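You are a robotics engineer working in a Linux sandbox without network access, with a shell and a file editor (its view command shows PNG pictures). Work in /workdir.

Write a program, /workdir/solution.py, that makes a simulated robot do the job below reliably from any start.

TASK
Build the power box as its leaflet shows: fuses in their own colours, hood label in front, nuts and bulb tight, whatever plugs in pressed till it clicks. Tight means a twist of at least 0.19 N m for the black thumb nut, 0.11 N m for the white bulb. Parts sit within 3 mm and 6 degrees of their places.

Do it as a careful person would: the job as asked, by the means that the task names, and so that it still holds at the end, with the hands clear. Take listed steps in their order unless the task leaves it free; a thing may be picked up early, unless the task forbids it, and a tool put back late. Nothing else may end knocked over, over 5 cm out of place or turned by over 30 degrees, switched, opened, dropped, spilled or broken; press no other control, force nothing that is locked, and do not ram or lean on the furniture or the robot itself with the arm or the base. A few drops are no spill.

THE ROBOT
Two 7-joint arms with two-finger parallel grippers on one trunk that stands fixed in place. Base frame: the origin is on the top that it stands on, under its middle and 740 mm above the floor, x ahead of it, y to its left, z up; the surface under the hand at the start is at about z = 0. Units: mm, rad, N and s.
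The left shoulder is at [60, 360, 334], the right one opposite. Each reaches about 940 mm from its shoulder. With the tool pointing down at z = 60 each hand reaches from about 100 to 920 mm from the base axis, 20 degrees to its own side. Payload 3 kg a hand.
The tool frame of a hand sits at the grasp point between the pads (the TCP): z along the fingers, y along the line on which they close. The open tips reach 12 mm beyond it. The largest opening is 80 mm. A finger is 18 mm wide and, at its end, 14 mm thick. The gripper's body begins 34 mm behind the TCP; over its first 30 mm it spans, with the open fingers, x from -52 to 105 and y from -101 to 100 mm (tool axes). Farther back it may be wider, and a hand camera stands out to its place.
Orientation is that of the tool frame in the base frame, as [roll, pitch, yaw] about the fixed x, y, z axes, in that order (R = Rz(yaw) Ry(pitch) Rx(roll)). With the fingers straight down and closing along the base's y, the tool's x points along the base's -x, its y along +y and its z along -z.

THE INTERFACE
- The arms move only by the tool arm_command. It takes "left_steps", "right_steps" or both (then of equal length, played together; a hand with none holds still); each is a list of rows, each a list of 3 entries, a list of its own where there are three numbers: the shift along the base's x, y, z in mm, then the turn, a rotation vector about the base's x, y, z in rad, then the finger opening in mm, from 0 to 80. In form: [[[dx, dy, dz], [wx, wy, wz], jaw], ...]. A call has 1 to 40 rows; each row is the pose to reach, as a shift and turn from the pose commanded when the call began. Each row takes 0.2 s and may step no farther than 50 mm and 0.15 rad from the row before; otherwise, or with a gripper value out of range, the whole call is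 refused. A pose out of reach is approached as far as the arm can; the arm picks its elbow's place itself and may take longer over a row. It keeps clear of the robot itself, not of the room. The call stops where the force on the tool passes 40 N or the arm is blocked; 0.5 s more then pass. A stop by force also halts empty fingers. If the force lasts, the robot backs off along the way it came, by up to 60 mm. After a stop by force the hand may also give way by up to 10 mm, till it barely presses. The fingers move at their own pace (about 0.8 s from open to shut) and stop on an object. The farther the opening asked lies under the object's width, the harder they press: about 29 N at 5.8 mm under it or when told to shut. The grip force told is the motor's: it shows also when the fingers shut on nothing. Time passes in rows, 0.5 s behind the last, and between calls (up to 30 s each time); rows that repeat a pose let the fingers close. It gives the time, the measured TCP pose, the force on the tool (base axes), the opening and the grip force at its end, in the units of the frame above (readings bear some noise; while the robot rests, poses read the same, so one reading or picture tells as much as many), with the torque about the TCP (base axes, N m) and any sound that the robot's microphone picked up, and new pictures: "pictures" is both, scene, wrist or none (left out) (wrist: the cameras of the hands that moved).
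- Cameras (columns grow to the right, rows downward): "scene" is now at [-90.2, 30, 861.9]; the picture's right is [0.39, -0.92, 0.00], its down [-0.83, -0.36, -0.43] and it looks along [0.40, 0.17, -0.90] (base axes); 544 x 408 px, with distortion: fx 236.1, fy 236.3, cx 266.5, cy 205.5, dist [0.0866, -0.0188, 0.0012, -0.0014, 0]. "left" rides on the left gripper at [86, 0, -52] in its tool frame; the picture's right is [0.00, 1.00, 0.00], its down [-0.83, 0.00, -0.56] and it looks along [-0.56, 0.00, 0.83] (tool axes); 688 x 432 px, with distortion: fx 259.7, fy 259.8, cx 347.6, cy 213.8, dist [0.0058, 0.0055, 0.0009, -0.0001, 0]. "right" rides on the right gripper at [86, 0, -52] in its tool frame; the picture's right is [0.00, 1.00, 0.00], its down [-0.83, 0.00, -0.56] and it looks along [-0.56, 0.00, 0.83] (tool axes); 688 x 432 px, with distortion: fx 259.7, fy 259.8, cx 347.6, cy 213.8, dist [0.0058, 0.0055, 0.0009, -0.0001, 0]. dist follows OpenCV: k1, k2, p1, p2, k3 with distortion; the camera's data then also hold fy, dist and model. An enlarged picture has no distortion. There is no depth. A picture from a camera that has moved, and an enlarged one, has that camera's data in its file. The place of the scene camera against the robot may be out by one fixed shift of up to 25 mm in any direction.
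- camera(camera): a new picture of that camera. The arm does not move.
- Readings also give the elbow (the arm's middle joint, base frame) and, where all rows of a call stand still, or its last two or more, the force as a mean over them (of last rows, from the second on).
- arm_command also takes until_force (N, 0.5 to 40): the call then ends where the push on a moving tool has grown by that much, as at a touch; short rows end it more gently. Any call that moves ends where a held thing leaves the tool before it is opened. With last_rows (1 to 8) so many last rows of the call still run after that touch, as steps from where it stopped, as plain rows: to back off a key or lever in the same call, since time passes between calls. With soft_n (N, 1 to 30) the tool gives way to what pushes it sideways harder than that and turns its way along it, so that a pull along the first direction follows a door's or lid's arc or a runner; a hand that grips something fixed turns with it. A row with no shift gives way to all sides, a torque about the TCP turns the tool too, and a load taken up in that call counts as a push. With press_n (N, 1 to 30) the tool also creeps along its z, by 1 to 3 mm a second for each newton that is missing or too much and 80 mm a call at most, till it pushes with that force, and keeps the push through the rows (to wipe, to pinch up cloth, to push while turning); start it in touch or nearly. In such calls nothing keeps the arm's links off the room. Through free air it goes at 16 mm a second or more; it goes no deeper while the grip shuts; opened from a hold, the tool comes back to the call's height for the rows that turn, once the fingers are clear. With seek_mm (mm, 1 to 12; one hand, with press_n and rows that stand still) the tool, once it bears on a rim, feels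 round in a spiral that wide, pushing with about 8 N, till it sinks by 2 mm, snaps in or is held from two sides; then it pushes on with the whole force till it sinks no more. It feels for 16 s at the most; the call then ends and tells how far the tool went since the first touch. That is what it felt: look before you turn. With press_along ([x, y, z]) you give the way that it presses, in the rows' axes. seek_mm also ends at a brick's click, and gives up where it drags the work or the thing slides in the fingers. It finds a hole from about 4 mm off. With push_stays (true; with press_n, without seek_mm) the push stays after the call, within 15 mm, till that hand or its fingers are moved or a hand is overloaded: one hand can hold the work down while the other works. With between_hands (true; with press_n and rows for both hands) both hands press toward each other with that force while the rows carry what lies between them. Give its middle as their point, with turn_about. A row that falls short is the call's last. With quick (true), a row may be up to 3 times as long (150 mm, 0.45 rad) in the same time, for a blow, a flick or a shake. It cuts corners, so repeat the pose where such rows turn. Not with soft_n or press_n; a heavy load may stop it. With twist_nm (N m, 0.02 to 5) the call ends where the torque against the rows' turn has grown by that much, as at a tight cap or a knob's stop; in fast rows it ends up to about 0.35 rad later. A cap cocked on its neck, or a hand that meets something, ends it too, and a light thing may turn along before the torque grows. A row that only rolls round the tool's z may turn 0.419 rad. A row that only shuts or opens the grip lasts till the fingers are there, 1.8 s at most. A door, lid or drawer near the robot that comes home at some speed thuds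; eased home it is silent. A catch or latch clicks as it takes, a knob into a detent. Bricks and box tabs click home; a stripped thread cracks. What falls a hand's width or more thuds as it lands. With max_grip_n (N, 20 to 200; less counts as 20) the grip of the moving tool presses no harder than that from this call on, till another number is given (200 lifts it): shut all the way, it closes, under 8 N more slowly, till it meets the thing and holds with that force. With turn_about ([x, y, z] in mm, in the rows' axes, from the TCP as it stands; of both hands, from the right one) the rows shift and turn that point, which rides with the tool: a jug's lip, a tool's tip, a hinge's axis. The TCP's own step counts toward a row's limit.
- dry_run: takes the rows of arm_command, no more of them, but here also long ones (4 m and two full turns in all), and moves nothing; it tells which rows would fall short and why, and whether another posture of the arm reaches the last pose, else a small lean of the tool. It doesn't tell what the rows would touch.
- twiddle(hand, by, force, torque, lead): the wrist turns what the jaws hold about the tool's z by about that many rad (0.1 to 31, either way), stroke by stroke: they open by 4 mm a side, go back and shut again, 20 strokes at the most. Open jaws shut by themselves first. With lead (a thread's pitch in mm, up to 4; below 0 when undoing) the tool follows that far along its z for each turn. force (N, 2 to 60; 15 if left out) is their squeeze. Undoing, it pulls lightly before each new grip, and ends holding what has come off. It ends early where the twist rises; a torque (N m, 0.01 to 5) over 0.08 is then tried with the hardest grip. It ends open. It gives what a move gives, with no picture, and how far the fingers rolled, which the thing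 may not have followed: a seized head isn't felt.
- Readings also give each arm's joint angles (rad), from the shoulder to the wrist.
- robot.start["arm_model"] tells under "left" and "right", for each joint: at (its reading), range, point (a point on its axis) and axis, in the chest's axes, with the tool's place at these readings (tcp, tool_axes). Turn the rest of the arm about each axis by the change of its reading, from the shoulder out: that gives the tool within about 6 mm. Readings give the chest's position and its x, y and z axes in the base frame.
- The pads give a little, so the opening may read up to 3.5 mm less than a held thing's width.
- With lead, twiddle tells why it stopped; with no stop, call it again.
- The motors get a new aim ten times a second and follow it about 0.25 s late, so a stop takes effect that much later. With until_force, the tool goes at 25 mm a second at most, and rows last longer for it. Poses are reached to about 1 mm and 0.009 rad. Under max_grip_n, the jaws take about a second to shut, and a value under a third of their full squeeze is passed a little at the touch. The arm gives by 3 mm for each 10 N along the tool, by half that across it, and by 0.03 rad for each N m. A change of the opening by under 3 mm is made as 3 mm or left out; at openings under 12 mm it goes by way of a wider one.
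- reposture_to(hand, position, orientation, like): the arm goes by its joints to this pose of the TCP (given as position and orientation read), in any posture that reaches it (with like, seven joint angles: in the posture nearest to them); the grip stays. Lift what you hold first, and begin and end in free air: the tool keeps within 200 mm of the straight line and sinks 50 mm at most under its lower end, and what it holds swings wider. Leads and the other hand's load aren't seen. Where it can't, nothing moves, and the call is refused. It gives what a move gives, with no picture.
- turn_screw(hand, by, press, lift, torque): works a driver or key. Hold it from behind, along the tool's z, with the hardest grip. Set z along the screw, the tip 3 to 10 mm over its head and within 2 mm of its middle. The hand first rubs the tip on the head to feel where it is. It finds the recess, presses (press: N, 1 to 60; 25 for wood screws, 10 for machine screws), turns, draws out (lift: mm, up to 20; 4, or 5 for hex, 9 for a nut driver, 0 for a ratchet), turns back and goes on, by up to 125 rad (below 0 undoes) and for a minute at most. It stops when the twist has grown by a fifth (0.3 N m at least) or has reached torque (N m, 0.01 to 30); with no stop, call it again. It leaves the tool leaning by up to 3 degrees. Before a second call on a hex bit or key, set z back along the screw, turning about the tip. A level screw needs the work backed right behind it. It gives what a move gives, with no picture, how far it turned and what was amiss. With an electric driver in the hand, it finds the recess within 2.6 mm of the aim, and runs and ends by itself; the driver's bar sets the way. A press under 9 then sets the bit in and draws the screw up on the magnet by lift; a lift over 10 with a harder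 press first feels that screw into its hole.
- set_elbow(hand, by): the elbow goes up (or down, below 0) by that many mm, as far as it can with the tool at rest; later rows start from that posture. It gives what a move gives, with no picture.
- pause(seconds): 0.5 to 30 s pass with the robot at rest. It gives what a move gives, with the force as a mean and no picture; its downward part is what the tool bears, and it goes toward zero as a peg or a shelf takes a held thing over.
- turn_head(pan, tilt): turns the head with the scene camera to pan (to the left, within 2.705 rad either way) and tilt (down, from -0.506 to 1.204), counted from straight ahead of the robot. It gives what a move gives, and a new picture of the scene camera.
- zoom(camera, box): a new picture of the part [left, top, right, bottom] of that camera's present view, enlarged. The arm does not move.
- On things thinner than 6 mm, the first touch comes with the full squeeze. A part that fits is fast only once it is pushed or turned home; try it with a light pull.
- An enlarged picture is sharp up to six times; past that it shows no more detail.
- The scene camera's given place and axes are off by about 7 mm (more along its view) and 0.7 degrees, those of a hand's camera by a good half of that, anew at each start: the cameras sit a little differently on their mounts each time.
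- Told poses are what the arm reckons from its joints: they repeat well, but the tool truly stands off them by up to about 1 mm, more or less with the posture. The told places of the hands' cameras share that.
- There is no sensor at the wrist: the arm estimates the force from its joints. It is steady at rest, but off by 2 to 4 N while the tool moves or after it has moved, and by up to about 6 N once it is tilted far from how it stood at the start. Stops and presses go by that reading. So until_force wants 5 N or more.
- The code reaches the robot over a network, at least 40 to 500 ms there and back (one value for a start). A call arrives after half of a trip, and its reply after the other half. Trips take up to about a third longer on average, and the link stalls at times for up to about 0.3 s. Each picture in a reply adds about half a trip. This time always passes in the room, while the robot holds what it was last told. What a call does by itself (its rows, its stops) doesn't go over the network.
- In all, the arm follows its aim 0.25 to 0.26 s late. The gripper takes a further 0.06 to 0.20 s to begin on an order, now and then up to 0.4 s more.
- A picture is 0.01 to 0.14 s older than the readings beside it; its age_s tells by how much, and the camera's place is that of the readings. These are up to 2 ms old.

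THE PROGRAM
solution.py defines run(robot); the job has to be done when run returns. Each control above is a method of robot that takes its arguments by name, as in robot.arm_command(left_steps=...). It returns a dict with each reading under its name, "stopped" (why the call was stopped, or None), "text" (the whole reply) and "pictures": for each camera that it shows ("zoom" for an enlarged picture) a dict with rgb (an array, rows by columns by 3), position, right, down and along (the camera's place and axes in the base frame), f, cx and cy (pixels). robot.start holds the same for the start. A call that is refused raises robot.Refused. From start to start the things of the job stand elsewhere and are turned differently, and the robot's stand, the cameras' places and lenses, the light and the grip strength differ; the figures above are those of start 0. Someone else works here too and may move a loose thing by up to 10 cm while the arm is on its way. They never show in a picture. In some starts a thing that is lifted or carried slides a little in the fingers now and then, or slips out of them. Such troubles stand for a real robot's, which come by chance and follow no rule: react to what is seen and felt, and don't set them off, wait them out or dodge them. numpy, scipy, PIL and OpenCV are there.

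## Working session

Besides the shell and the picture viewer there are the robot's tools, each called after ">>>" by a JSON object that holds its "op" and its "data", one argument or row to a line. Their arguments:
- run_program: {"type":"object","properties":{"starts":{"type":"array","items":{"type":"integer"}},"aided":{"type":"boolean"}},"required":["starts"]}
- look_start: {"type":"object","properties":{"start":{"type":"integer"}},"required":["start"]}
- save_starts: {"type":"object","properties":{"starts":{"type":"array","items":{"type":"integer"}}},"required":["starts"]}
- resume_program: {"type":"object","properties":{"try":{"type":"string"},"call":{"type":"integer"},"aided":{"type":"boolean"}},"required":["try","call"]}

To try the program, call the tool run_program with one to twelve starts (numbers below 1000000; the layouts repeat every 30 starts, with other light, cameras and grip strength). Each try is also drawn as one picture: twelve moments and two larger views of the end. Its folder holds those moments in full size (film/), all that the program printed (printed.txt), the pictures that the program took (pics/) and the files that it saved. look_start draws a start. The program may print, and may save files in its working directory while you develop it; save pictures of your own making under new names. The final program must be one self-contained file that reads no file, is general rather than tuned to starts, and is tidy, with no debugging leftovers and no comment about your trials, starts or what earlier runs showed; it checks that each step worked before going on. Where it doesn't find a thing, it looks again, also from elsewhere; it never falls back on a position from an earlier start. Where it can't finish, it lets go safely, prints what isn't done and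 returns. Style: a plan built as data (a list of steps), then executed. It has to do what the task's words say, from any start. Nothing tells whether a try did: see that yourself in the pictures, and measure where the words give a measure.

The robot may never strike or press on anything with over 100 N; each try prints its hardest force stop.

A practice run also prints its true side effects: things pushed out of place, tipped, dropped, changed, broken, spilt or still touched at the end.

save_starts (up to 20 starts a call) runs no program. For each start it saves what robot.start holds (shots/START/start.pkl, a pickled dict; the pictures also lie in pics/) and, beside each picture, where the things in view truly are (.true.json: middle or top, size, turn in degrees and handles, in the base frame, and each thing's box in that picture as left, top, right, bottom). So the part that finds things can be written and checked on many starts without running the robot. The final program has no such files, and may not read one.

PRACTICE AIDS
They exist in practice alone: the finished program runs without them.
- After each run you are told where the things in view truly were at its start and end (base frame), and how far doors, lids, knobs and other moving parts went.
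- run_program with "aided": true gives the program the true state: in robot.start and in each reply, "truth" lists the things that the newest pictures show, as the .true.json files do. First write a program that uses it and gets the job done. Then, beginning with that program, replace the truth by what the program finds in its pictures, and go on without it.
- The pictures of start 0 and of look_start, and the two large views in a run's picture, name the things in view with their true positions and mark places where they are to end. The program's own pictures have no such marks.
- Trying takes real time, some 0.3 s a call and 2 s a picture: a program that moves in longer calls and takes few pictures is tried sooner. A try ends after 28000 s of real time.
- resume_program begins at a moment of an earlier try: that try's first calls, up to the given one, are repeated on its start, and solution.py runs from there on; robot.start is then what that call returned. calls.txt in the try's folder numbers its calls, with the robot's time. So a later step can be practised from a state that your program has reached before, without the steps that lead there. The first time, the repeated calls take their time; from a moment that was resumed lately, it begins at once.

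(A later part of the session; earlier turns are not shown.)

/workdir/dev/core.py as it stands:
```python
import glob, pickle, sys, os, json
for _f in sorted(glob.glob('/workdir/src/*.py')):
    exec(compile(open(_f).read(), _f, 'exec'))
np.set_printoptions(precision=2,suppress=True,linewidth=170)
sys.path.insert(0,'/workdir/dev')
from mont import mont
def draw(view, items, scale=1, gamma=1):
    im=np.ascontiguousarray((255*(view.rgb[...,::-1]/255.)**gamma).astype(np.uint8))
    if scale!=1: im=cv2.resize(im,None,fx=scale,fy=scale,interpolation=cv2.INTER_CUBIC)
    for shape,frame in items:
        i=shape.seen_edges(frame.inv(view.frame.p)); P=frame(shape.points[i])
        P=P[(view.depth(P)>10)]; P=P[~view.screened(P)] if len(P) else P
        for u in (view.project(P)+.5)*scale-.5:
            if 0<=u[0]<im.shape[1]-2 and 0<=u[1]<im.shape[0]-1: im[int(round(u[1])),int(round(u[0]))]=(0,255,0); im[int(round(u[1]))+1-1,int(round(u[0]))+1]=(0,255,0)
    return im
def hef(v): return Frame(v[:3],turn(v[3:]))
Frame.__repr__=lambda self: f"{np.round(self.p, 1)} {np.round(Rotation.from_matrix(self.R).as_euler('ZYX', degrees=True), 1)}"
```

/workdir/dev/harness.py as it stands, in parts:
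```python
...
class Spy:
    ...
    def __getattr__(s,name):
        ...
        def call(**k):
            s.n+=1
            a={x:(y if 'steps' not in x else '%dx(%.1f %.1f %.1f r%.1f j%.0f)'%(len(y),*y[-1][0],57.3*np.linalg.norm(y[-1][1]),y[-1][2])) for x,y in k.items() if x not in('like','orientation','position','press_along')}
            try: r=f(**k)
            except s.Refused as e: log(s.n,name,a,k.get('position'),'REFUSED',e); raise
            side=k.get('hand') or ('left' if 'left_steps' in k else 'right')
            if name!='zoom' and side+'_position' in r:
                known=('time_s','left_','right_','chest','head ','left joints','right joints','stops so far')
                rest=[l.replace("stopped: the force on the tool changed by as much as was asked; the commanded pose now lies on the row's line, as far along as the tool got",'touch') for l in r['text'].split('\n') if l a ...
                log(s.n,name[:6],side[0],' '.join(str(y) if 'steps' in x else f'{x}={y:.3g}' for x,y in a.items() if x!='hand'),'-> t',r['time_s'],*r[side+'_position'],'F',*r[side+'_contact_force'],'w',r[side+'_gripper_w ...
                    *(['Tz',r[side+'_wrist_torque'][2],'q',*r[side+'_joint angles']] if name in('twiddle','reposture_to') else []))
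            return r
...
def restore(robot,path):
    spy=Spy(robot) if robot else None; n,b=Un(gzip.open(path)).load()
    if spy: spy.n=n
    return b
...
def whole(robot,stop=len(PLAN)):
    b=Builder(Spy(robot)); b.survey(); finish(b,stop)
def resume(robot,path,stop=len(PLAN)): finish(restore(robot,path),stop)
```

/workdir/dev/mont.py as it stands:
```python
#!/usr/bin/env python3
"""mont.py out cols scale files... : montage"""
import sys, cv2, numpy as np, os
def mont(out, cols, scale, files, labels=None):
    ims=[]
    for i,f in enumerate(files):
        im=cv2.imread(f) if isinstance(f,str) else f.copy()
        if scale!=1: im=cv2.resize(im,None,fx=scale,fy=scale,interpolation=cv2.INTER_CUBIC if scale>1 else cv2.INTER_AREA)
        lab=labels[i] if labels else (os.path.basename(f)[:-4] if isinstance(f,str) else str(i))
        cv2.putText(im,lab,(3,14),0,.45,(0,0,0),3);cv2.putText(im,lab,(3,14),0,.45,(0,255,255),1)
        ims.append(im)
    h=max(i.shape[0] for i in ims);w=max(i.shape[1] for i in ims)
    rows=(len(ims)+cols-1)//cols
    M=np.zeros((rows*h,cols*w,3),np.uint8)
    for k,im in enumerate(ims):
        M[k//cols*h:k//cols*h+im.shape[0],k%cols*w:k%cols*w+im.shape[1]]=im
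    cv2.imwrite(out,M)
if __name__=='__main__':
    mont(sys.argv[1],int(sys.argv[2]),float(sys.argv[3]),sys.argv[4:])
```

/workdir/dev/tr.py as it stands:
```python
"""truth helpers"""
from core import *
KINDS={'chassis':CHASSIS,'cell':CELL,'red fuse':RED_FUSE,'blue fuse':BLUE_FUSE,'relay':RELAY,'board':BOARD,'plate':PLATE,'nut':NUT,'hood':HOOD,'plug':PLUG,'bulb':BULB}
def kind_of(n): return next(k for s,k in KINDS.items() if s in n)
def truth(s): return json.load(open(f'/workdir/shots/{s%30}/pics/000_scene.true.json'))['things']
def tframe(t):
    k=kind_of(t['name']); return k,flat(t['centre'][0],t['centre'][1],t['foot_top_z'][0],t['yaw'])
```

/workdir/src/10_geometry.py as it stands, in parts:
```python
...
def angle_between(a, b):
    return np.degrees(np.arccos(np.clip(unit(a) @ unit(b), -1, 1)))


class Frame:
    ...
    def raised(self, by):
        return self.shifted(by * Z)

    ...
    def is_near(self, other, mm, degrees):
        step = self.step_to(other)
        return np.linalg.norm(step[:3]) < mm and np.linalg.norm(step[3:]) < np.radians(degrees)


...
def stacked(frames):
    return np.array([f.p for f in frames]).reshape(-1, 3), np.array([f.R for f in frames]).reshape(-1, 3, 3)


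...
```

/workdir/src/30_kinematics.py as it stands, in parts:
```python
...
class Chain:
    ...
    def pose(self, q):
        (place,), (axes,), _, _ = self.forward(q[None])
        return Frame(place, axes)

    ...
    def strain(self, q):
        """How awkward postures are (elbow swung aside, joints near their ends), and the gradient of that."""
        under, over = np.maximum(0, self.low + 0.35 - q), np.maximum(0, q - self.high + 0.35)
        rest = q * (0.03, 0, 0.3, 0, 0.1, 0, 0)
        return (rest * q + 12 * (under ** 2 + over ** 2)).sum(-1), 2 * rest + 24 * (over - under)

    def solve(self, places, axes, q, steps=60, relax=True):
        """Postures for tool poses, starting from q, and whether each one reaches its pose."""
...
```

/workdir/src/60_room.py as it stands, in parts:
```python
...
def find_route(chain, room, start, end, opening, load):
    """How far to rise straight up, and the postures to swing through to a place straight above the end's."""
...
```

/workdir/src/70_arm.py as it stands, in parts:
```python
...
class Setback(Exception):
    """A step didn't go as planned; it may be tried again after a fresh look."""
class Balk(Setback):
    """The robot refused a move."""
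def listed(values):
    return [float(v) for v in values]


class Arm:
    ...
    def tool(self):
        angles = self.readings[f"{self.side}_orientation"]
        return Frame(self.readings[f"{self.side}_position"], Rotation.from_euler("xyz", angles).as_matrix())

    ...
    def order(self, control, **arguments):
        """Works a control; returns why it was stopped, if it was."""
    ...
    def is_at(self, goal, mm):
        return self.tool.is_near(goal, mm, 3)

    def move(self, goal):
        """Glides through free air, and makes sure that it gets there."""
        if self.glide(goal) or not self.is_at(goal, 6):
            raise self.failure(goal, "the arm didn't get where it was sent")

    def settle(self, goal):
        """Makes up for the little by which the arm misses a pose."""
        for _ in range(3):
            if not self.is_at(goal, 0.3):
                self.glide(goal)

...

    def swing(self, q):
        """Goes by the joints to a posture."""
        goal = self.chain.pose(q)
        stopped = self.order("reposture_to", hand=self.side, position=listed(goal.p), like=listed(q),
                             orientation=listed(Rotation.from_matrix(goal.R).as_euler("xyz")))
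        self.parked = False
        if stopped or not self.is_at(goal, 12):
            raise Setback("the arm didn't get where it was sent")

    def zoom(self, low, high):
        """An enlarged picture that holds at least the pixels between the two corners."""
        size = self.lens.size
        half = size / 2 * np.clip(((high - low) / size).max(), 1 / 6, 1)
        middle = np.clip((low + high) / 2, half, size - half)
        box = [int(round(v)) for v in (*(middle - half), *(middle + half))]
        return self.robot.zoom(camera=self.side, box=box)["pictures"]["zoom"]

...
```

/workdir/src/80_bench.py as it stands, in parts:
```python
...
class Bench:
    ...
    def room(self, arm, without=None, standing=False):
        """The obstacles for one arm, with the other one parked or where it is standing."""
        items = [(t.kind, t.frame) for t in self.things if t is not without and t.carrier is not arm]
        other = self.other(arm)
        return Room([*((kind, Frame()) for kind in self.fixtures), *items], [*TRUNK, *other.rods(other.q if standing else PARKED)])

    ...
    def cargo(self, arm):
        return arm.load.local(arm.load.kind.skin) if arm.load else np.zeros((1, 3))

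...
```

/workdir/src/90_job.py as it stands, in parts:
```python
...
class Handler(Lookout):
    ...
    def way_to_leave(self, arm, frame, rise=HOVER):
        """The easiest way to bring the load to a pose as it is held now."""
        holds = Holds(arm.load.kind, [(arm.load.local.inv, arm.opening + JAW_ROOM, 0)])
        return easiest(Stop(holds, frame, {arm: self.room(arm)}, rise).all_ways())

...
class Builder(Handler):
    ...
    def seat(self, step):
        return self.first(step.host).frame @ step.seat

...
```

```bash
cd /workdir/runs/030_start6 && grep -E "until_force=6|press_n|inspect cell|-- take" log.txt | cut -c1-120; cd ../../dev; cat > t.py <<'E'
from harness import *
b=restore(None,'/workdir/runs/030_start6/state_0199.pkl'); arm=b.arms[1]; print(arm.chain.low,arm.chain.high)
step=PLAN[4]; way=b.way_to_leave(arm,b.seat(step),step.rise); print(arm.q,way.q)
goal=way.tool.raised(step.rise)
(q,), _ = arm.chain.solve(*stacked([goal]), way.q[None], 15, relax=False)
r=find_route(arm.chain,b.room(arm,standing=True),arm.q,q,31,b.cargo(arm)); print(r[0],[(x,arm.chain.pose(x)) for x in r[1]])
E
python t.py; cd ../runs/030_start6; ls | grep -E "^s00(5|6|7)"; rm -f ../../dev/v/a.png; python ../../dev/mont.py ../../dev/v/a.png 3 .62 s00{41,53,57,58,61,70}_*cell.jpg s0061* 2>/dev/null || python ../../dev/mont.py ../../dev/v/a.png 3 .62 $(ls s00{5,6,7}*.jpg | head -6)
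```

```text
-- take cell [163.8  93.6  -0.4] [-25.9  -0.1   0.1] right cost 0.1 jaw 38 [163.6  93.5  60.6] [-130.9    0.1 -179.9] cp
65 arm_co r 5x(0.3 -0.2 -21.8 r0.6 j0) until_force=6 -> t 99.1 289.7 159.1 81.0 F -0.3 -0.4 0.3 w 31.2 34.0 stopped in r
66 arm_co r 2x(-0.4 -0.7 -8.5 r0.4 j0) until_force=6 -> t 100.3 289.7 158.4 80.8 F 0.0 0.8 0.0 w 31.2 33.6 stopped in ro
67 arm_co r 5x(-0.4 -0.0 0.0 r0.0 j0) press_n=8 -> t 102.2 289.6 158.5 80.8 F 1.1 -0.8 6.3 w 31.2 34.3
   fit inspect cell 0.65 0.71 n402 [-1.4 -2.  -5.6 -1.1  0.9  1.5] 
-- take cell [133.4 -78.   -0.5] [-15.4   0.   -0.1] left cost 0.4 jaw 38 [133.5 -77.9  60.5] [  89.6    0.1 -180. ] cpu
103 arm_co l 5x(-0.0 0.3 -22.8 r0.5 j0) until_force=6 -> t 161.8 340.6 157.0 75.1 F 2.3 0.7 0.1 w 31.4 34.0 stopped in r
104 arm_co l 1x(0.1 0.7 -2.1 r0.2 j0) until_force=6 -> t 163.1 340.7 157.4 75.0 F 1.6 -0.4 1.8 w 31.4 33.7 stopped in ro
105 arm_co l 5x(-0.0 0.3 0.0 r0.0 j0) press_n=8 -> t 164.9 340.9 157.5 75.0 F 1.0 1.8 8.2 w 31.4 34.0
   fit inspect cell 0.67 0.72 n398 [-0.3  0.4 -0.4 -0.1  0.4 -0.1] 
-- take cell [ 282.7 -195.2   -0.2] [15.8 -0.3 -0.2] left cost 0.0 jaw 38 [ 282.3 -195.1   60.8] [ 75.8   0.  179.6] cpu
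138 arm_co l 5x(0.3 0.2 -22.4 r0.4 j0) until_force=6 -> t 210.1 287.6 120.4 88.8 F 2.5 0.3 -0.8 w 31.4 34.0 stopped in r
139 arm_co l 4x(-0.4 -0.7 -16.2 r0.3 j0) until_force=6 -> t 212.2 287.0 119.7 74.4 F 1.2 1.5 1.1 w 31.4 34.2 stopped in 
140 arm_co l 1x(0.2 0.0 -1.8 r0.5 j0) until_force=6 -> t 213.4 287.1 120.1 74.2 F 1.4 1.4 1.7 w 31.4 33.8 stopped in row
141 arm_co l 5x(0.1 -0.4 0.0 r0.0 j0) press_n=8 -> t 215.3 287.4 119.4 74.4 F 1.4 6.0 7.4 w 31.4 33.6
   fit inspect cell 0.74 0.75 n398 [-0.7 -0.8  0.7 -0.8  0.1  0. ] 
-- take cell [ 517.2 -336.    -0.1] [80.6  0.2 -0.2] right cost 0.0 jaw 38 [ 517.  -335.8   60.9] [-129.4   -0.1 -179.8]
178 arm_co r 5x(0.2 0.2 -23.0 r0.2 j0) until_force=6 -> t 278.8 340.6 117.8 73.9 F -2.1 -0.2 3.2 w 31.2 34.1 stopped in 
179 arm_co r 1x(-0.5 -0.5 -2.1 r0.2 j0) until_force=6 -> t 279.9 340.2 117.2 73.8 F -0.3 -0.5 7.3 w 31.2 34.3
180 arm_co r 5x(-0.1 0.1 0.0 r0.0 j0) press_n=8 -> t 281.7 339.7 117.2 73.8 F -0.1 -0.3 6.5 w 31.2 34.3
   fit inspect cell 0.77 0.79 n398 [ 0.3 -0.9  0.4 -0.6 -0.3  0.3] 
-- take cell [  48.4 -117.2   -1.5] [-148.    -0.     0.1] right cost 0.7 jaw 38 [  48.4 -117.1   54.5] [ 152.    -7.4 -
-- take cell [  48.4 -117.2   -1.5] [-148.    -0.     0.1] right cost 0.8 jaw 38 [  48.4 -117.1   54.5] [-43.    7.4 180
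[-2.86 -1.73 -2.86  0.1  -2.86 -0.58 -3.65] [2.86 1.73 2.86 3.04 2.86 3.12 2.08]
[ 1.51  0.05 -0.14  2.75 -2.71 -0.29  1.7 ] [ 0.97  0.35  0.12  2.48  0.11  0.2  -0.57]
0.0 [(array([ 0.81, -0.09, -0.04,  2.6 , -1.86,  0.09,  1.11]), [340.3   7.6 209.2] [ -88.    23.7 -149.8]), (array([ 0.11, -0.22,  0.06,  2.45, -1.01,  0.47,  0.52]), [ 590.8 -277.6  346.8] [-144.    24.4 -143.5]), (array([ 0.96,  0.07,  0.13,  2.49,  0.11,  0.46, -0.56]), [287.7  79.1 170.2] [-91.6   7.6 179.9])]
s0053_check_hold_cell.jpg
s0057_check_hold_cell.jpg
s0058_check_host_chassis.jpg
s0061_enter_chassis.jpg
s0070_inspect_cell.jpg
s0070_inspect_chassis.jpg
```

View /workdir/dev/v/a.png

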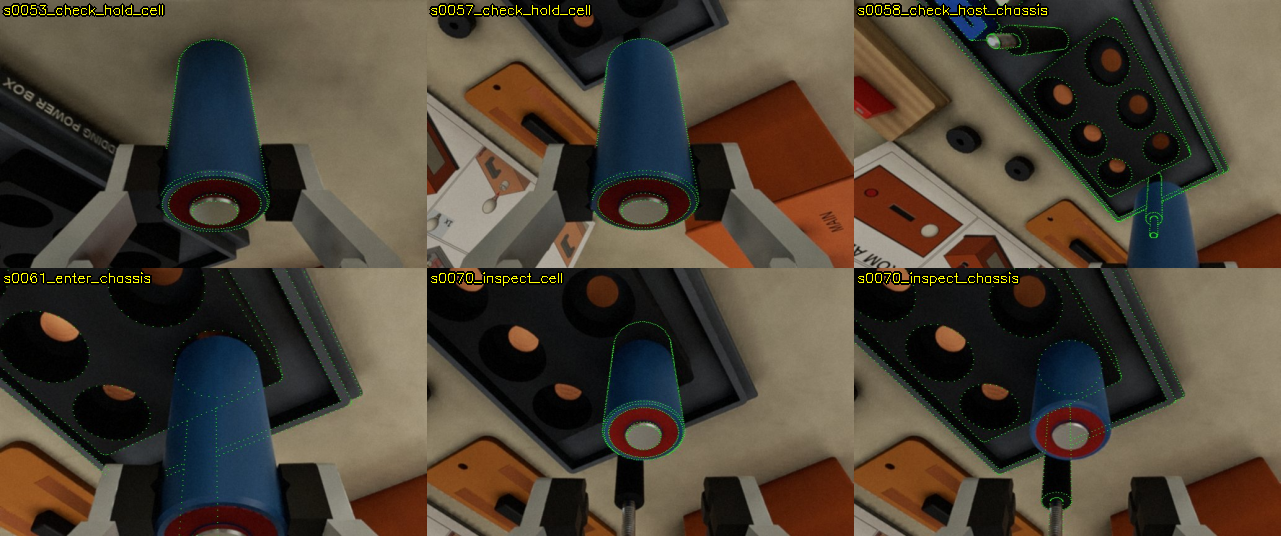

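```bash
cd /workdir && sed -n '245,262p' runs/030_start6/log.txt | cut -c1-150; cat > solution.py <<'E'
import sys; sys.path.insert(0,'/workdir/dev')
from harness import *
def run(robot):
    b=restore(robot,'/workdir/runs/030_start6/state_0199.pkl'); arm=b.arms[1]; r=arm.robot
    q0=arm.q
    def tr(q,like=True,lab=''):
        g=arm.chain.pose(np.array(q)); k=dict(hand='right',position=listed(g.p),orientation=listed(Rotation.from_matrix(g.R).as_euler('xyz')))
        if like: k['like']=listed(q)
        try: rep=r.reposture_to(**k); arm.readings.update(rep); print(lab,'ok',np.round(q,2),arm.q); return True
        except r.Refused as e: print(lab,'refused',np.round(q,2),g,str(e)[:30]); return False
    via=np.array([0.81,-0.09,-0.04,2.6,-1.86,0.09,1.11]); end=np.array([0.96,0.07,0.13,2.49,0.11,0.46,-0.56])
    for lab,q in (('via',via),('half',(q0+via)/2),('quarter',(3*q0+via)/4),('q1',q0-[.4,0,0,0,0,0,0]),('q4',q0-[.2,0,0,.3,0,0,0]),('q5',q0+[-.4,0,0,0,.8,0,0]),('end',end)):
        if tr(q,True,lab): tr(q0,True,'back')
    tr(end,False,'end free')
E
```

```text
-- deliver  cell [ 94.1 -89.9  69.8] [-147.9    0.5   -0.1] cpu 55
204 reposture_to {'hand': 'right'} [312.9248396192346, 90.19643011070946, 221.1833755595656] REFUSED it found no way there; nothing moved
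205 arm_co r 1x(30.0 0.0 0.0 r0.0 j0) -> t 319.6 123.2 -90.1 125.1 F -1.6 -0.8 -0.1 w 31.2 33.9
!! SETBACK the robot refused a move (it found no way there; nothing moved)
== state 0205 call 205
-- deliver  cell [124.  -89.8  69.9] [-148.2    0.5   -0.2] cpu 55
206 reposture_to {'hand': 'right'} [288.2539280335181, 78.32740951139817, 170.16561511684966] REFUSED it found no way there; nothing moved
207 arm_co r 1x(17.3 17.3 17.3 r0.0 j0) -> t 321.2 140.6 -72.3 142.4 F -1.4 -1.0 -0.6 w 31.2 34.1
!! SETBACK the robot refused a move (it found no way there; nothing moved)
== state 0207 call 207
-- deliver  cell [141.5 -72.   87.2] [-148.1    0.6   -0.1] cpu 56
208 reposture_to {'hand': 'right'} [287.81023927556316, 79.19890577213323, 170.1632998744755] REFUSED it found no way there; nothing moved
209 arm_co r 1x(17.3 17.3 17.3 r0.0 j0) -> t 322.8 157.8 -54.9 159.8 F -2.3 -1.1 -1.8 w 31.2 34.2
!! SETBACK the robot refused a move (it found no way there; nothing moved)
== state 0209 call 209
-- deliver  cell [158.7 -54.7 104.6] [-148.     0.5   -0.1] cpu 56
210 reposture_to {'hand': 'right'} [238.5892351861719, 149.1337299424001, 193.94862219342104] REFUSED it found no way there; nothing moved
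211 arm_co r 1x(21.2 -21.2 0.0 r0.0 j0) -> t 324.3 178.5 -76.4 160.2 F -0.8 -1.0 -2.5 w 31.2 34.4
```

>>> {"op": "resume_program", "data": {
  "try": "runs/030_start6",
  "call": 199
}}

```text
start 6: the program ran to its end; ended at 332 s after 13 calls; force stops 0; side effects: bb cell is still touched; picture: runs/031_start6/film.png
truly, at the start (base frame, mm): power box chassis middle [312.0, 78.0, 51.0], turned -92.0 degrees; large blue cell middle [166.0, 91.0, 34.0], turned 48.0 degrees; large blue cell middle [136.0, -80.0, 34.0], turned 129.0 degrees; large blue cell middle [109.0, -218.0, 34.0], turned 75.0 degrees; large blue cell middle [49.0, -115.0, 34.0], turned 56.0 degrees; large blue cell middle [517.0, -337.0, 34.0], turned -159.0 degrees; large blue cell middle [283.0, -196.0, 34.0], turned 116.0 degrees; contact plate middle [460.0, 248.0, 9.0], turned -89.0 degrees; red fuse middle [469.0, -6.0, 25.0], turned -93.0 degrees; blue fuse middle [465.0, -66.0, 25.0], turned -93.0 degrees; yellow relay middle [551.0, -159.0, 20.0], turned -132.0 degrees; charger board middle [459.0, -174.0, 34.0], turned -93.0 degrees; black thumb nut middle [434.0, 107.0, 8.0], turned -42.0 degrees; black thumb nut middle [454.0, 56.0, 8.0], turned -81.0 degrees; orange hood middle [273.0, 470.0, 68.0], turned -86.0 degrees; red isolator plug middle [456.0, -225.0, 27.0], turned -93.0 degrees
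truly, at the end (base frame, mm): power box chassis middle [312.0, 78.0, 51.0], turned -92.0 degrees; large blue cell middle [288.0, 158.0, 48.0], turned 56.0 degrees; large blue cell middle [340.0, 158.0, 48.0], turned -172.0 degrees; large blue cell middle [50.0, -115.0, 84.0], turned 56.0 degrees; large blue cell middle [339.0, 117.0, 48.0], turned -92.0 degrees; large blue cell middle [287.0, 118.0, 48.0], turned -51.0 degrees; contact plate middle [460.0, 248.0, 9.0], turned -89.0 degrees; red fuse middle [469.0, -6.0, 25.0], turned -93.0 degrees; blue fuse middle [465.0, -66.0, 25.0], turned -93.0 degrees; yellow relay middle [551.0, -159.0, 20.0], turned -132.0 degrees; charger board middle [459.0, -174.0, 34.0], turned -93.0 degrees; black thumb nut middle [434.0, 107.0, 8.0], turned -42.0 degrees; black thumb nut middle [454.0, 56.0, 8.0], turned -81.0 degrees; orange hood middle [273.0, 470.0, 68.0], turned -86.0 degrees; red isolator plug middle [456.0, -225.0, 27.0], turned -93.0 degrees; wooden fuse holder middle [462.0, -116.0, 10.0], turned -93.0 degrees
via refused [ 0.81 -0.09 -0.04  2.6  -1.86  0.09  1.11] [342.1   6.3 210.7] [ -88.    23.7 -149.5] it found no way there; nothing
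half ok [ 1.16 -0.02 -0.09  2.67 -2.28 -0.1   1.41] [ 1.27 -0.02 -0.2   2.67 -2.31 -0.1   1.44]
back ok [ 1.51  0.05 -0.14  2.74 -2.71 -0.29  1.7 ] [ 1.42  0.05 -0.05  2.74 -2.72 -0.29  1.72]
quarter ok [ 1.33  0.02 -0.11  2.71 -2.5  -0.19  1.55] [ 1.31  0.02 -0.09  2.7  -2.51 -0.2   1.57]
back ok [ 1.51  0.05 -0.14  2.74 -2.71 -0.29  1.7 ] [ 1.4   0.05 -0.03  2.75 -2.71 -0.29  1.71]
q1 ok [ 1.11  0.05 -0.14  2.74 -2.71 -0.29  1.7 ] [ 1.18  0.05 -0.22  2.75 -2.69 -0.29  1.67]
back ok [ 1.51  0.05 -0.14  2.74 -2.71 -0.29  1.7 ] [ 1.39  0.05 -0.02  2.74 -2.73 -0.29  1.73]
q4 ok [ 1.31  0.05 -0.14  2.45 -2.71 -0.29  1.7 ] [ 1.27  0.05 -0.1   2.45 -2.71 -0.29  1.7 ]
back ok [ 1.51  0.05 -0.14  2.74 -2.71 -0.29  1.7 ] [ 1.38  0.05  0.    2.74 -2.74 -0.29  1.75]
q5 ok [ 1.11  0.05 -0.14  2.74 -1.91 -0.29  1.7 ] [ 1.08  0.05 -0.11  2.75 -1.91 -0.29  1.7 ]
back ok [ 1.51  0.05 -0.14  2.74 -2.71 -0.29  1.7 ] [ 1.34  0.05  0.03  2.75 -2.72 -0.28  1.73]
end refused [ 0.96  0.07  0.13  2.49  0.11  0.46 -0.56] [287.4  81.8 173.4] [ -91.     7.9 -179.8] it found no way there; nothing
end free refused [ 0.96  0.07  0.13  2.49  0.11  0.46 -0.56] [287.4  81.8 173.4] [ -91.     7.9 -179.8] it found no way there; nothing
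```

```bash
cd /workdir && python - <<'E'
s=open('solution.py').read(); i=s.index("    for lab,q in")
s=s[:i]+'''    for lab,q in (('tilt',q0+[-.5,0,0,-.1,1.5,0,0]),('tilt2',q0+[-.5,0,0,-.1,1.5,0,-.6]),('q6',q0+[-.3,0,0,0,0,.5,0]),('via-',via-[0,0,0,0,0,.2,0]),('via7',via+[0,0,0,0,0,0,.6]),('via1',via+[.4,0,0,0,0,0,0])):
        if tr(q,True,lab): tr(q0,True,'back')
    for k in range(1,9): tr(q0+(end-q0)*k/8,True,'step%d'%k)
'''
s=s.replace("print(lab,'ok',np.round(q,2),arm.q)","lab=='back' or print(lab,'ok',np.round(q,2),'%.0f'%angle_between(g.R[:,2],-Z))").replace("g,str(e)[:30])","'%.0f'%angle_between(g.R[:,2],-Z))")
open('solution.py','w').write(s)
E
```

```text
(no output)
```

>>> {"op": "resume_program", "data": {
  "try": "runs/030_start6",
  "call": 199
}}

```text
start 6: the program ran to its end; ended at 342 s after 18 calls; force stops 0; side effects: bb cell is still touched; picture: runs/032_start6/film.png
truly, at the start (base frame, mm): power box chassis middle [312.0, 78.0, 51.0], turned -92.0 degrees; large blue cell middle [166.0, 91.0, 34.0], turned 48.0 degrees; large blue cell middle [136.0, -80.0, 34.0], turned 129.0 degrees; large blue cell middle [109.0, -218.0, 34.0], turned 75.0 degrees; large blue cell middle [49.0, -115.0, 34.0], turned 56.0 degrees; large blue cell middle [517.0, -337.0, 34.0], turned -159.0 degrees; large blue cell middle [283.0, -196.0, 34.0], turned 116.0 degrees; contact plate middle [460.0, 248.0, 9.0], turned -89.0 degrees; red fuse middle [469.0, -6.0, 25.0], turned -93.0 degrees; blue fuse middle [465.0, -66.0, 25.0], turned -93.0 degrees; yellow relay middle [551.0, -159.0, 20.0], turned -132.0 degrees; charger board middle [459.0, -174.0, 34.0], turned -93.0 degrees; black thumb nut middle [434.0, 107.0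, 8.0], turned -42.0 degrees; black thumb nut middle [454.0, 56.0, 8.0], turned -81.0 degrees; orange hood middle [273.0, 470.0, 68.0], turned -86.0 degrees; red isolator plug middle [456.0, -225.0, 27.0], turned -93.0 degrees
truly, at the end (base frame, mm): power box chassis middle [312.0, 78.0, 51.0], turned -92.0 degrees; large blue cell middle [288.0, 158.0, 48.0], turned 56.0 degrees; large blue cell middle [340.0, 158.0, 48.0], turned -172.0 degrees; large blue cell middle [109.0, -218.0, 34.0], turned 75.0 degrees; large blue cell middle [287.0, 81.0, 153.0], turned 9.0 degrees; large blue cell middle [339.0, 117.0, 48.0], turned -92.0 degrees; large blue cell middle [287.0, 118.0, 48.0], turned -51.0 degrees; contact plate middle [460.0, 248.0, 9.0], turned -89.0 degrees; red fuse middle [469.0, -6.0, 25.0], turned -93.0 degrees; black thumb nut middle [434.0, 107.0, 8.0], turned -42.0 degrees; black thumb nut middle [454.0, 56.0, 8.0], turned -81.0 degrees; orange hood middle [273.0, 470.0, 68.0], turned -86.0 degrees; white bulb middle [342.0, -287.0, 39.0], turned -115.0 degrees; wooden fuse holder middle [462.0, -116.0, 10.0], turned -93.0 degrees; power box leaflet middle [625.0, 223.0, 133.0], turned -92.0 degrees; wooden bulb holder middle [342.0, -287.0, 11.0], turned -115.0 degrees
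tilt ok [ 1.01  0.05 -0.14  2.64 -1.21 -0.29  1.7 ] 35
back refused [ 1.51  0.05 -0.14  2.74 -2.71 -0.29  1.7 ] 8
tilt2 ok [ 1.01  0.05 -0.14  2.64 -1.21 -0.29  1.1 ] 35
q6 ok [ 1.21  0.05 -0.14  2.74 -2.71  0.21  1.7 ] 31
via- ok [ 0.81 -0.09 -0.04  2.6  -1.86 -0.11  1.11] 35
via7 refused [ 0.81 -0.09 -0.04  2.6  -1.86  0.09  1.71] 38
via1 refused [ 1.21 -0.09 -0.04  2.6  -1.86  0.09  1.11] 38
step1 ok [ 1.44  0.05 -0.1   2.71 -2.35 -0.2   1.42] 15
step2 ok [ 1.37  0.06 -0.07  2.68 -2.   -0.1   1.14] 21
step3 refused [ 1.3   0.06 -0.04  2.65 -1.65 -0.01  0.85] 25
step4 ok [ 1.23  0.06 -0.    2.62 -1.3   0.09  0.57] 26
step5 ok [ 1.17  0.06  0.03  2.59 -0.95  0.18  0.29] 24
step6 ok [ 1.1   0.07  0.06  2.55 -0.59  0.27  0.01] 19
step7 ok [ 1.03  0.07  0.1   2.52 -0.24  0.37 -0.28] 12
step8 ok [ 0.96  0.07  0.13  2.49  0.11  0.46 -0.56] 8
```

```bash
cd /workdir && cat > dev/ed.py <<'E'
def sub(path, old, new, count=1):
    import glob
    path=glob.glob(f'/workdir/src/{path}*')[0] if path[0].isdigit() else path
    s=open(path).read(); assert old in s, (path, old); open(path,'w').write(s.replace(old,new,count))
def between(path, a, b, new):
    import glob
    path=glob.glob(f'/workdir/src/{path}*')[0] if path[0].isdigit() else path
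    s=open(path).read(); i=s.index(a); j=s.index(b,i) if b else len(s); open(path,'w').write(s[:i]+new+s[j:])
E
cat > dev/go.sh <<'E'
#!/bin/bash
# go.sh [state file] [stop] : writes the dev solution.py
if [ -z "$1" -o "$1" = - ]; then B="whole(robot,${2:-16})"; else B="resume(robot,'/workdir/$1',${2:-16})"; fi
cat > /workdir/solution.py <<F
import sys; sys.path.insert(0,'/workdir/dev')
from harness import *
def run(robot): $B
F
E
chmod +x dev/go.sh; cd dev; python - <<'E'
from ed import *
between('70','    def swing(self, q):','    def zoom(','''    def reposture(self, q):
        """Goes by the joints to a posture; tells whether the robot found a way."""
        goal = self.chain.pose(q)
        try:
            stopped = self.order("reposture_to", hand=self.side, position=listed(goal.p), like=listed(q),
                                 orientation=listed(Rotation.from_matrix(goal.R).as_euler("xyz")))
        except Balk:
            return False
        self.parked = False
        if stopped or not self.is_at(goal, 12):
            raise Setback("the arm didn't get where it was sent")
        return True

    def swing(self, q):
        """Goes to a posture, in stages where the robot finds no way there at once."""
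        for _ in range(5):
            if self.reposture(q):
                return
            if self.tool.is_near(self.chain.pose(q), 50, 15) and np.abs(q - self.q).max() < 0.5:
                return self.move(self.chain.pose(q))
            if not any(self.reposture(self.q + share * (q - self.q)) for share in (0.5, 0.3, 0.7, 0.15)):
                break
        raise Balk("the robot finds no way there")

''')
sub('70','''        for _ in range(3):
            if not self.is_at(goal, 0.3):''','''        for _ in range(2):
            if not self.is_at(goal, 0.45):''')
sub('30','''        """How awkward postures are (elbow swung aside, joints near their ends), and the gradient of that."""
        under, over = np.maximum(0, self.low + 0.35 - q), np.maximum(0, q - self.high + 0.35)
        rest = q * (0.03, 0, 0.3, 0, 0.1, 0, 0)
        return (rest * q + 12 * (under ** 2 + over ** 2)).sum(-1), 2 * rest + 24 * (over - under)
''','''        """How awkward postures are (elbow swung aside, wrist twisted, joints near their ends), and the gradient of that."""
        beyond = q - np.clip(q, self.low + 0.35, self.high - 0.35)
        twisted = (q - np.clip(q, -1.2, 1.2)) * (0, 0, 0, 0, 1, 0, 0)
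        rest = q * (0.03, 0, 0.3, 0, 0.1, 0, 0)
        return (rest * q + twisted ** 2 + 12 * beyond ** 2).sum(-1), 2 * (rest + twisted + 12 * beyond)
''')
sub('/workdir/dev/harness.py','''rest=[l.replace("stopped: the force on the tool changed by as much as was asked; the commanded pose now lies on the row's line, as far along as the tool got",'touch')''','''rest=['touch' if 'changed by as much' in l else l''')
E
./go.sh runs/030_start6/state_0183.pkl
```

```text
(no output)
```

>>> {"op": "resume_program", "data": {
  "try": "runs/030_start6",
  "call": 183
}}

```text
start 6: the program ran to its end; ended at 1953 s after 895 calls; force stops 0; side effects: none; picture: runs/033_start6/film.png
truly, at the start (base frame, mm): power box chassis middle [312.0, 78.0, 51.0], turned -92.0 degrees; large blue cell middle [166.0, 91.0, 34.0], turned 48.0 degrees; large blue cell middle [136.0, -80.0, 34.0], turned 129.0 degrees; large blue cell middle [109.0, -218.0, 34.0], turned 75.0 degrees; large blue cell middle [49.0, -115.0, 34.0], turned 56.0 degrees; large blue cell middle [517.0, -337.0, 34.0], turned -159.0 degrees; large blue cell middle [283.0, -196.0, 34.0], turned 116.0 degrees; contact plate middle [460.0, 248.0, 9.0], turned -89.0 degrees; red fuse middle [469.0, -6.0, 25.0], turned -93.0 degrees; blue fuse middle [465.0, -66.0, 25.0], turned -93.0 degrees; yellow relay middle [551.0, -159.0, 20.0], turned -132.0 degrees; charger board middle [459.0, -174.0, 34.0], turned -93.0 degrees; black thumb nut middle [434.0, 107.0, 8.0], turned -42.0 degrees; black thumb nut middle [454.0, 56.0, 8.0], turned -81.0 degrees; orange hood middle [273.0, 470.0, 68.0], turned -86.0 degrees; red isolator plug middle [456.0, -225.0, 27.0], turned -93.0 degrees
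truly, at the end (base frame, mm): power box chassis middle [312.0, 78.0, 51.0], turned -92.0 degrees; contact plate middle [312.0, 117.0, 91.0], turned -92.0 degrees; red fuse middle [267.0, 1.0, 35.0], turned -92.0 degrees; blue fuse middle [351.0, -2.0, 35.0], turned -92.0 degrees; yellow relay middle [309.0, -1.0, 38.0], turned 88.0 degrees; charger board middle [308.0, -41.0, 43.0], turned -92.0 degrees; black thumb nut middle [311.0, 46.0, 95.0], turned -79.0 degrees; black thumb nut middle [315.0, 190.0, 95.0], turned -98.0 degrees; orange hood middle [312.0, 78.0, 82.0], turned -92.0 degrees; red isolator plug middle [308.0, -14.0, 142.0], turned -78.0 degrees; white bulb middle [315.0, 170.0, 155.0], turned -157.0 degrees; power box leaflet middle [625.0, 223.0, 133.0], turned -92.0 degrees; wooden fuse holder middle [463.0, -116.0, 10.0], turned -94.0 degrees
red fuse into the red holder: there is too little room at the red fuse
red fuse into the red holder: the arm didn't get where it was sent
blue fuse into the blue holder: the arm didn't get where it was sent
relay into its socket: the relay didn't go in
relay into its socket: the relay didn't go in
relay into its socket: the relay isn't where it was
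thumb nut 1 onto its stud: the thumb nut isn't where it was
thumb nut 1 onto its stud: the thumb nut lies otherwise than was thought
thumb nut 1 onto its stud: the thumb nut lies otherwise than was thought
thumb nut 1 onto its stud: the thumb nut isn't where it was
thumb nut 1 onto its stud: the thumb nut isn't where it was
thumb nut 2 onto its stud: the thumb nut isn't where it was
thumb nut 2 onto its stud: the thumb nut isn't where it was
thumb nut 2 onto its stud: the robot finds no way there
thumb nut 2 onto its stud: the thumb nut is nowhere to be seen
hood on, label in front: the arm didn't get where it was sent
plug into MAIN: the arm didn't get where it was sent
plug into MAIN: the arm didn't get where it was sent
built 16 calls 1078 cpu 126
```

```bash
cd /workdir && ls && wc -l src/*.py dev/*.py && ls runs | tail -8
```

```text
dev
pics
runs
shots
solution.py
src
start0
   244 src/10_geometry.py
   195 src/20_view.py
    86 src/30_kinematics.py
   225 src/40_parts.py
   192 src/50_search.py
   279 src/60_room.py
   201 src/70_arm.py
   122 src/80_bench.py
   131 src/85_lookout.py
   417 src/90_job.py
    49 dev/ba.py
    17 dev/core.py
    20 dev/dbg.py
     8 dev/ed.py
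    46 dev/exp_parts.py
    88 dev/harness.py
     9 dev/lab.py
    27 dev/m_ch.py
    29 dev/m_f.py
    54 dev/m_f2.py
    20 dev/m_he.py
    43 dev/m_parts.py
    19 dev/mont.py
    13 dev/ortho.py
     6 dev/pano.py
    46 dev/pfit.py
    16 dev/selfc.py
    28 dev/selfc2.py
    39 dev/selfc3.py
     6 dev/t.py
    26 dev/t2.py
     9 dev/tags.py
    25 dev/tplan.py
     7 dev/tr.py
    31 dev/tri.py
    31 dev/tsearch.py
   106 dev/xl.py
  2910 total
029_start71
029_start72
029_start73
029_start75
030_start6
031_start6
032_start6
033_start6
```

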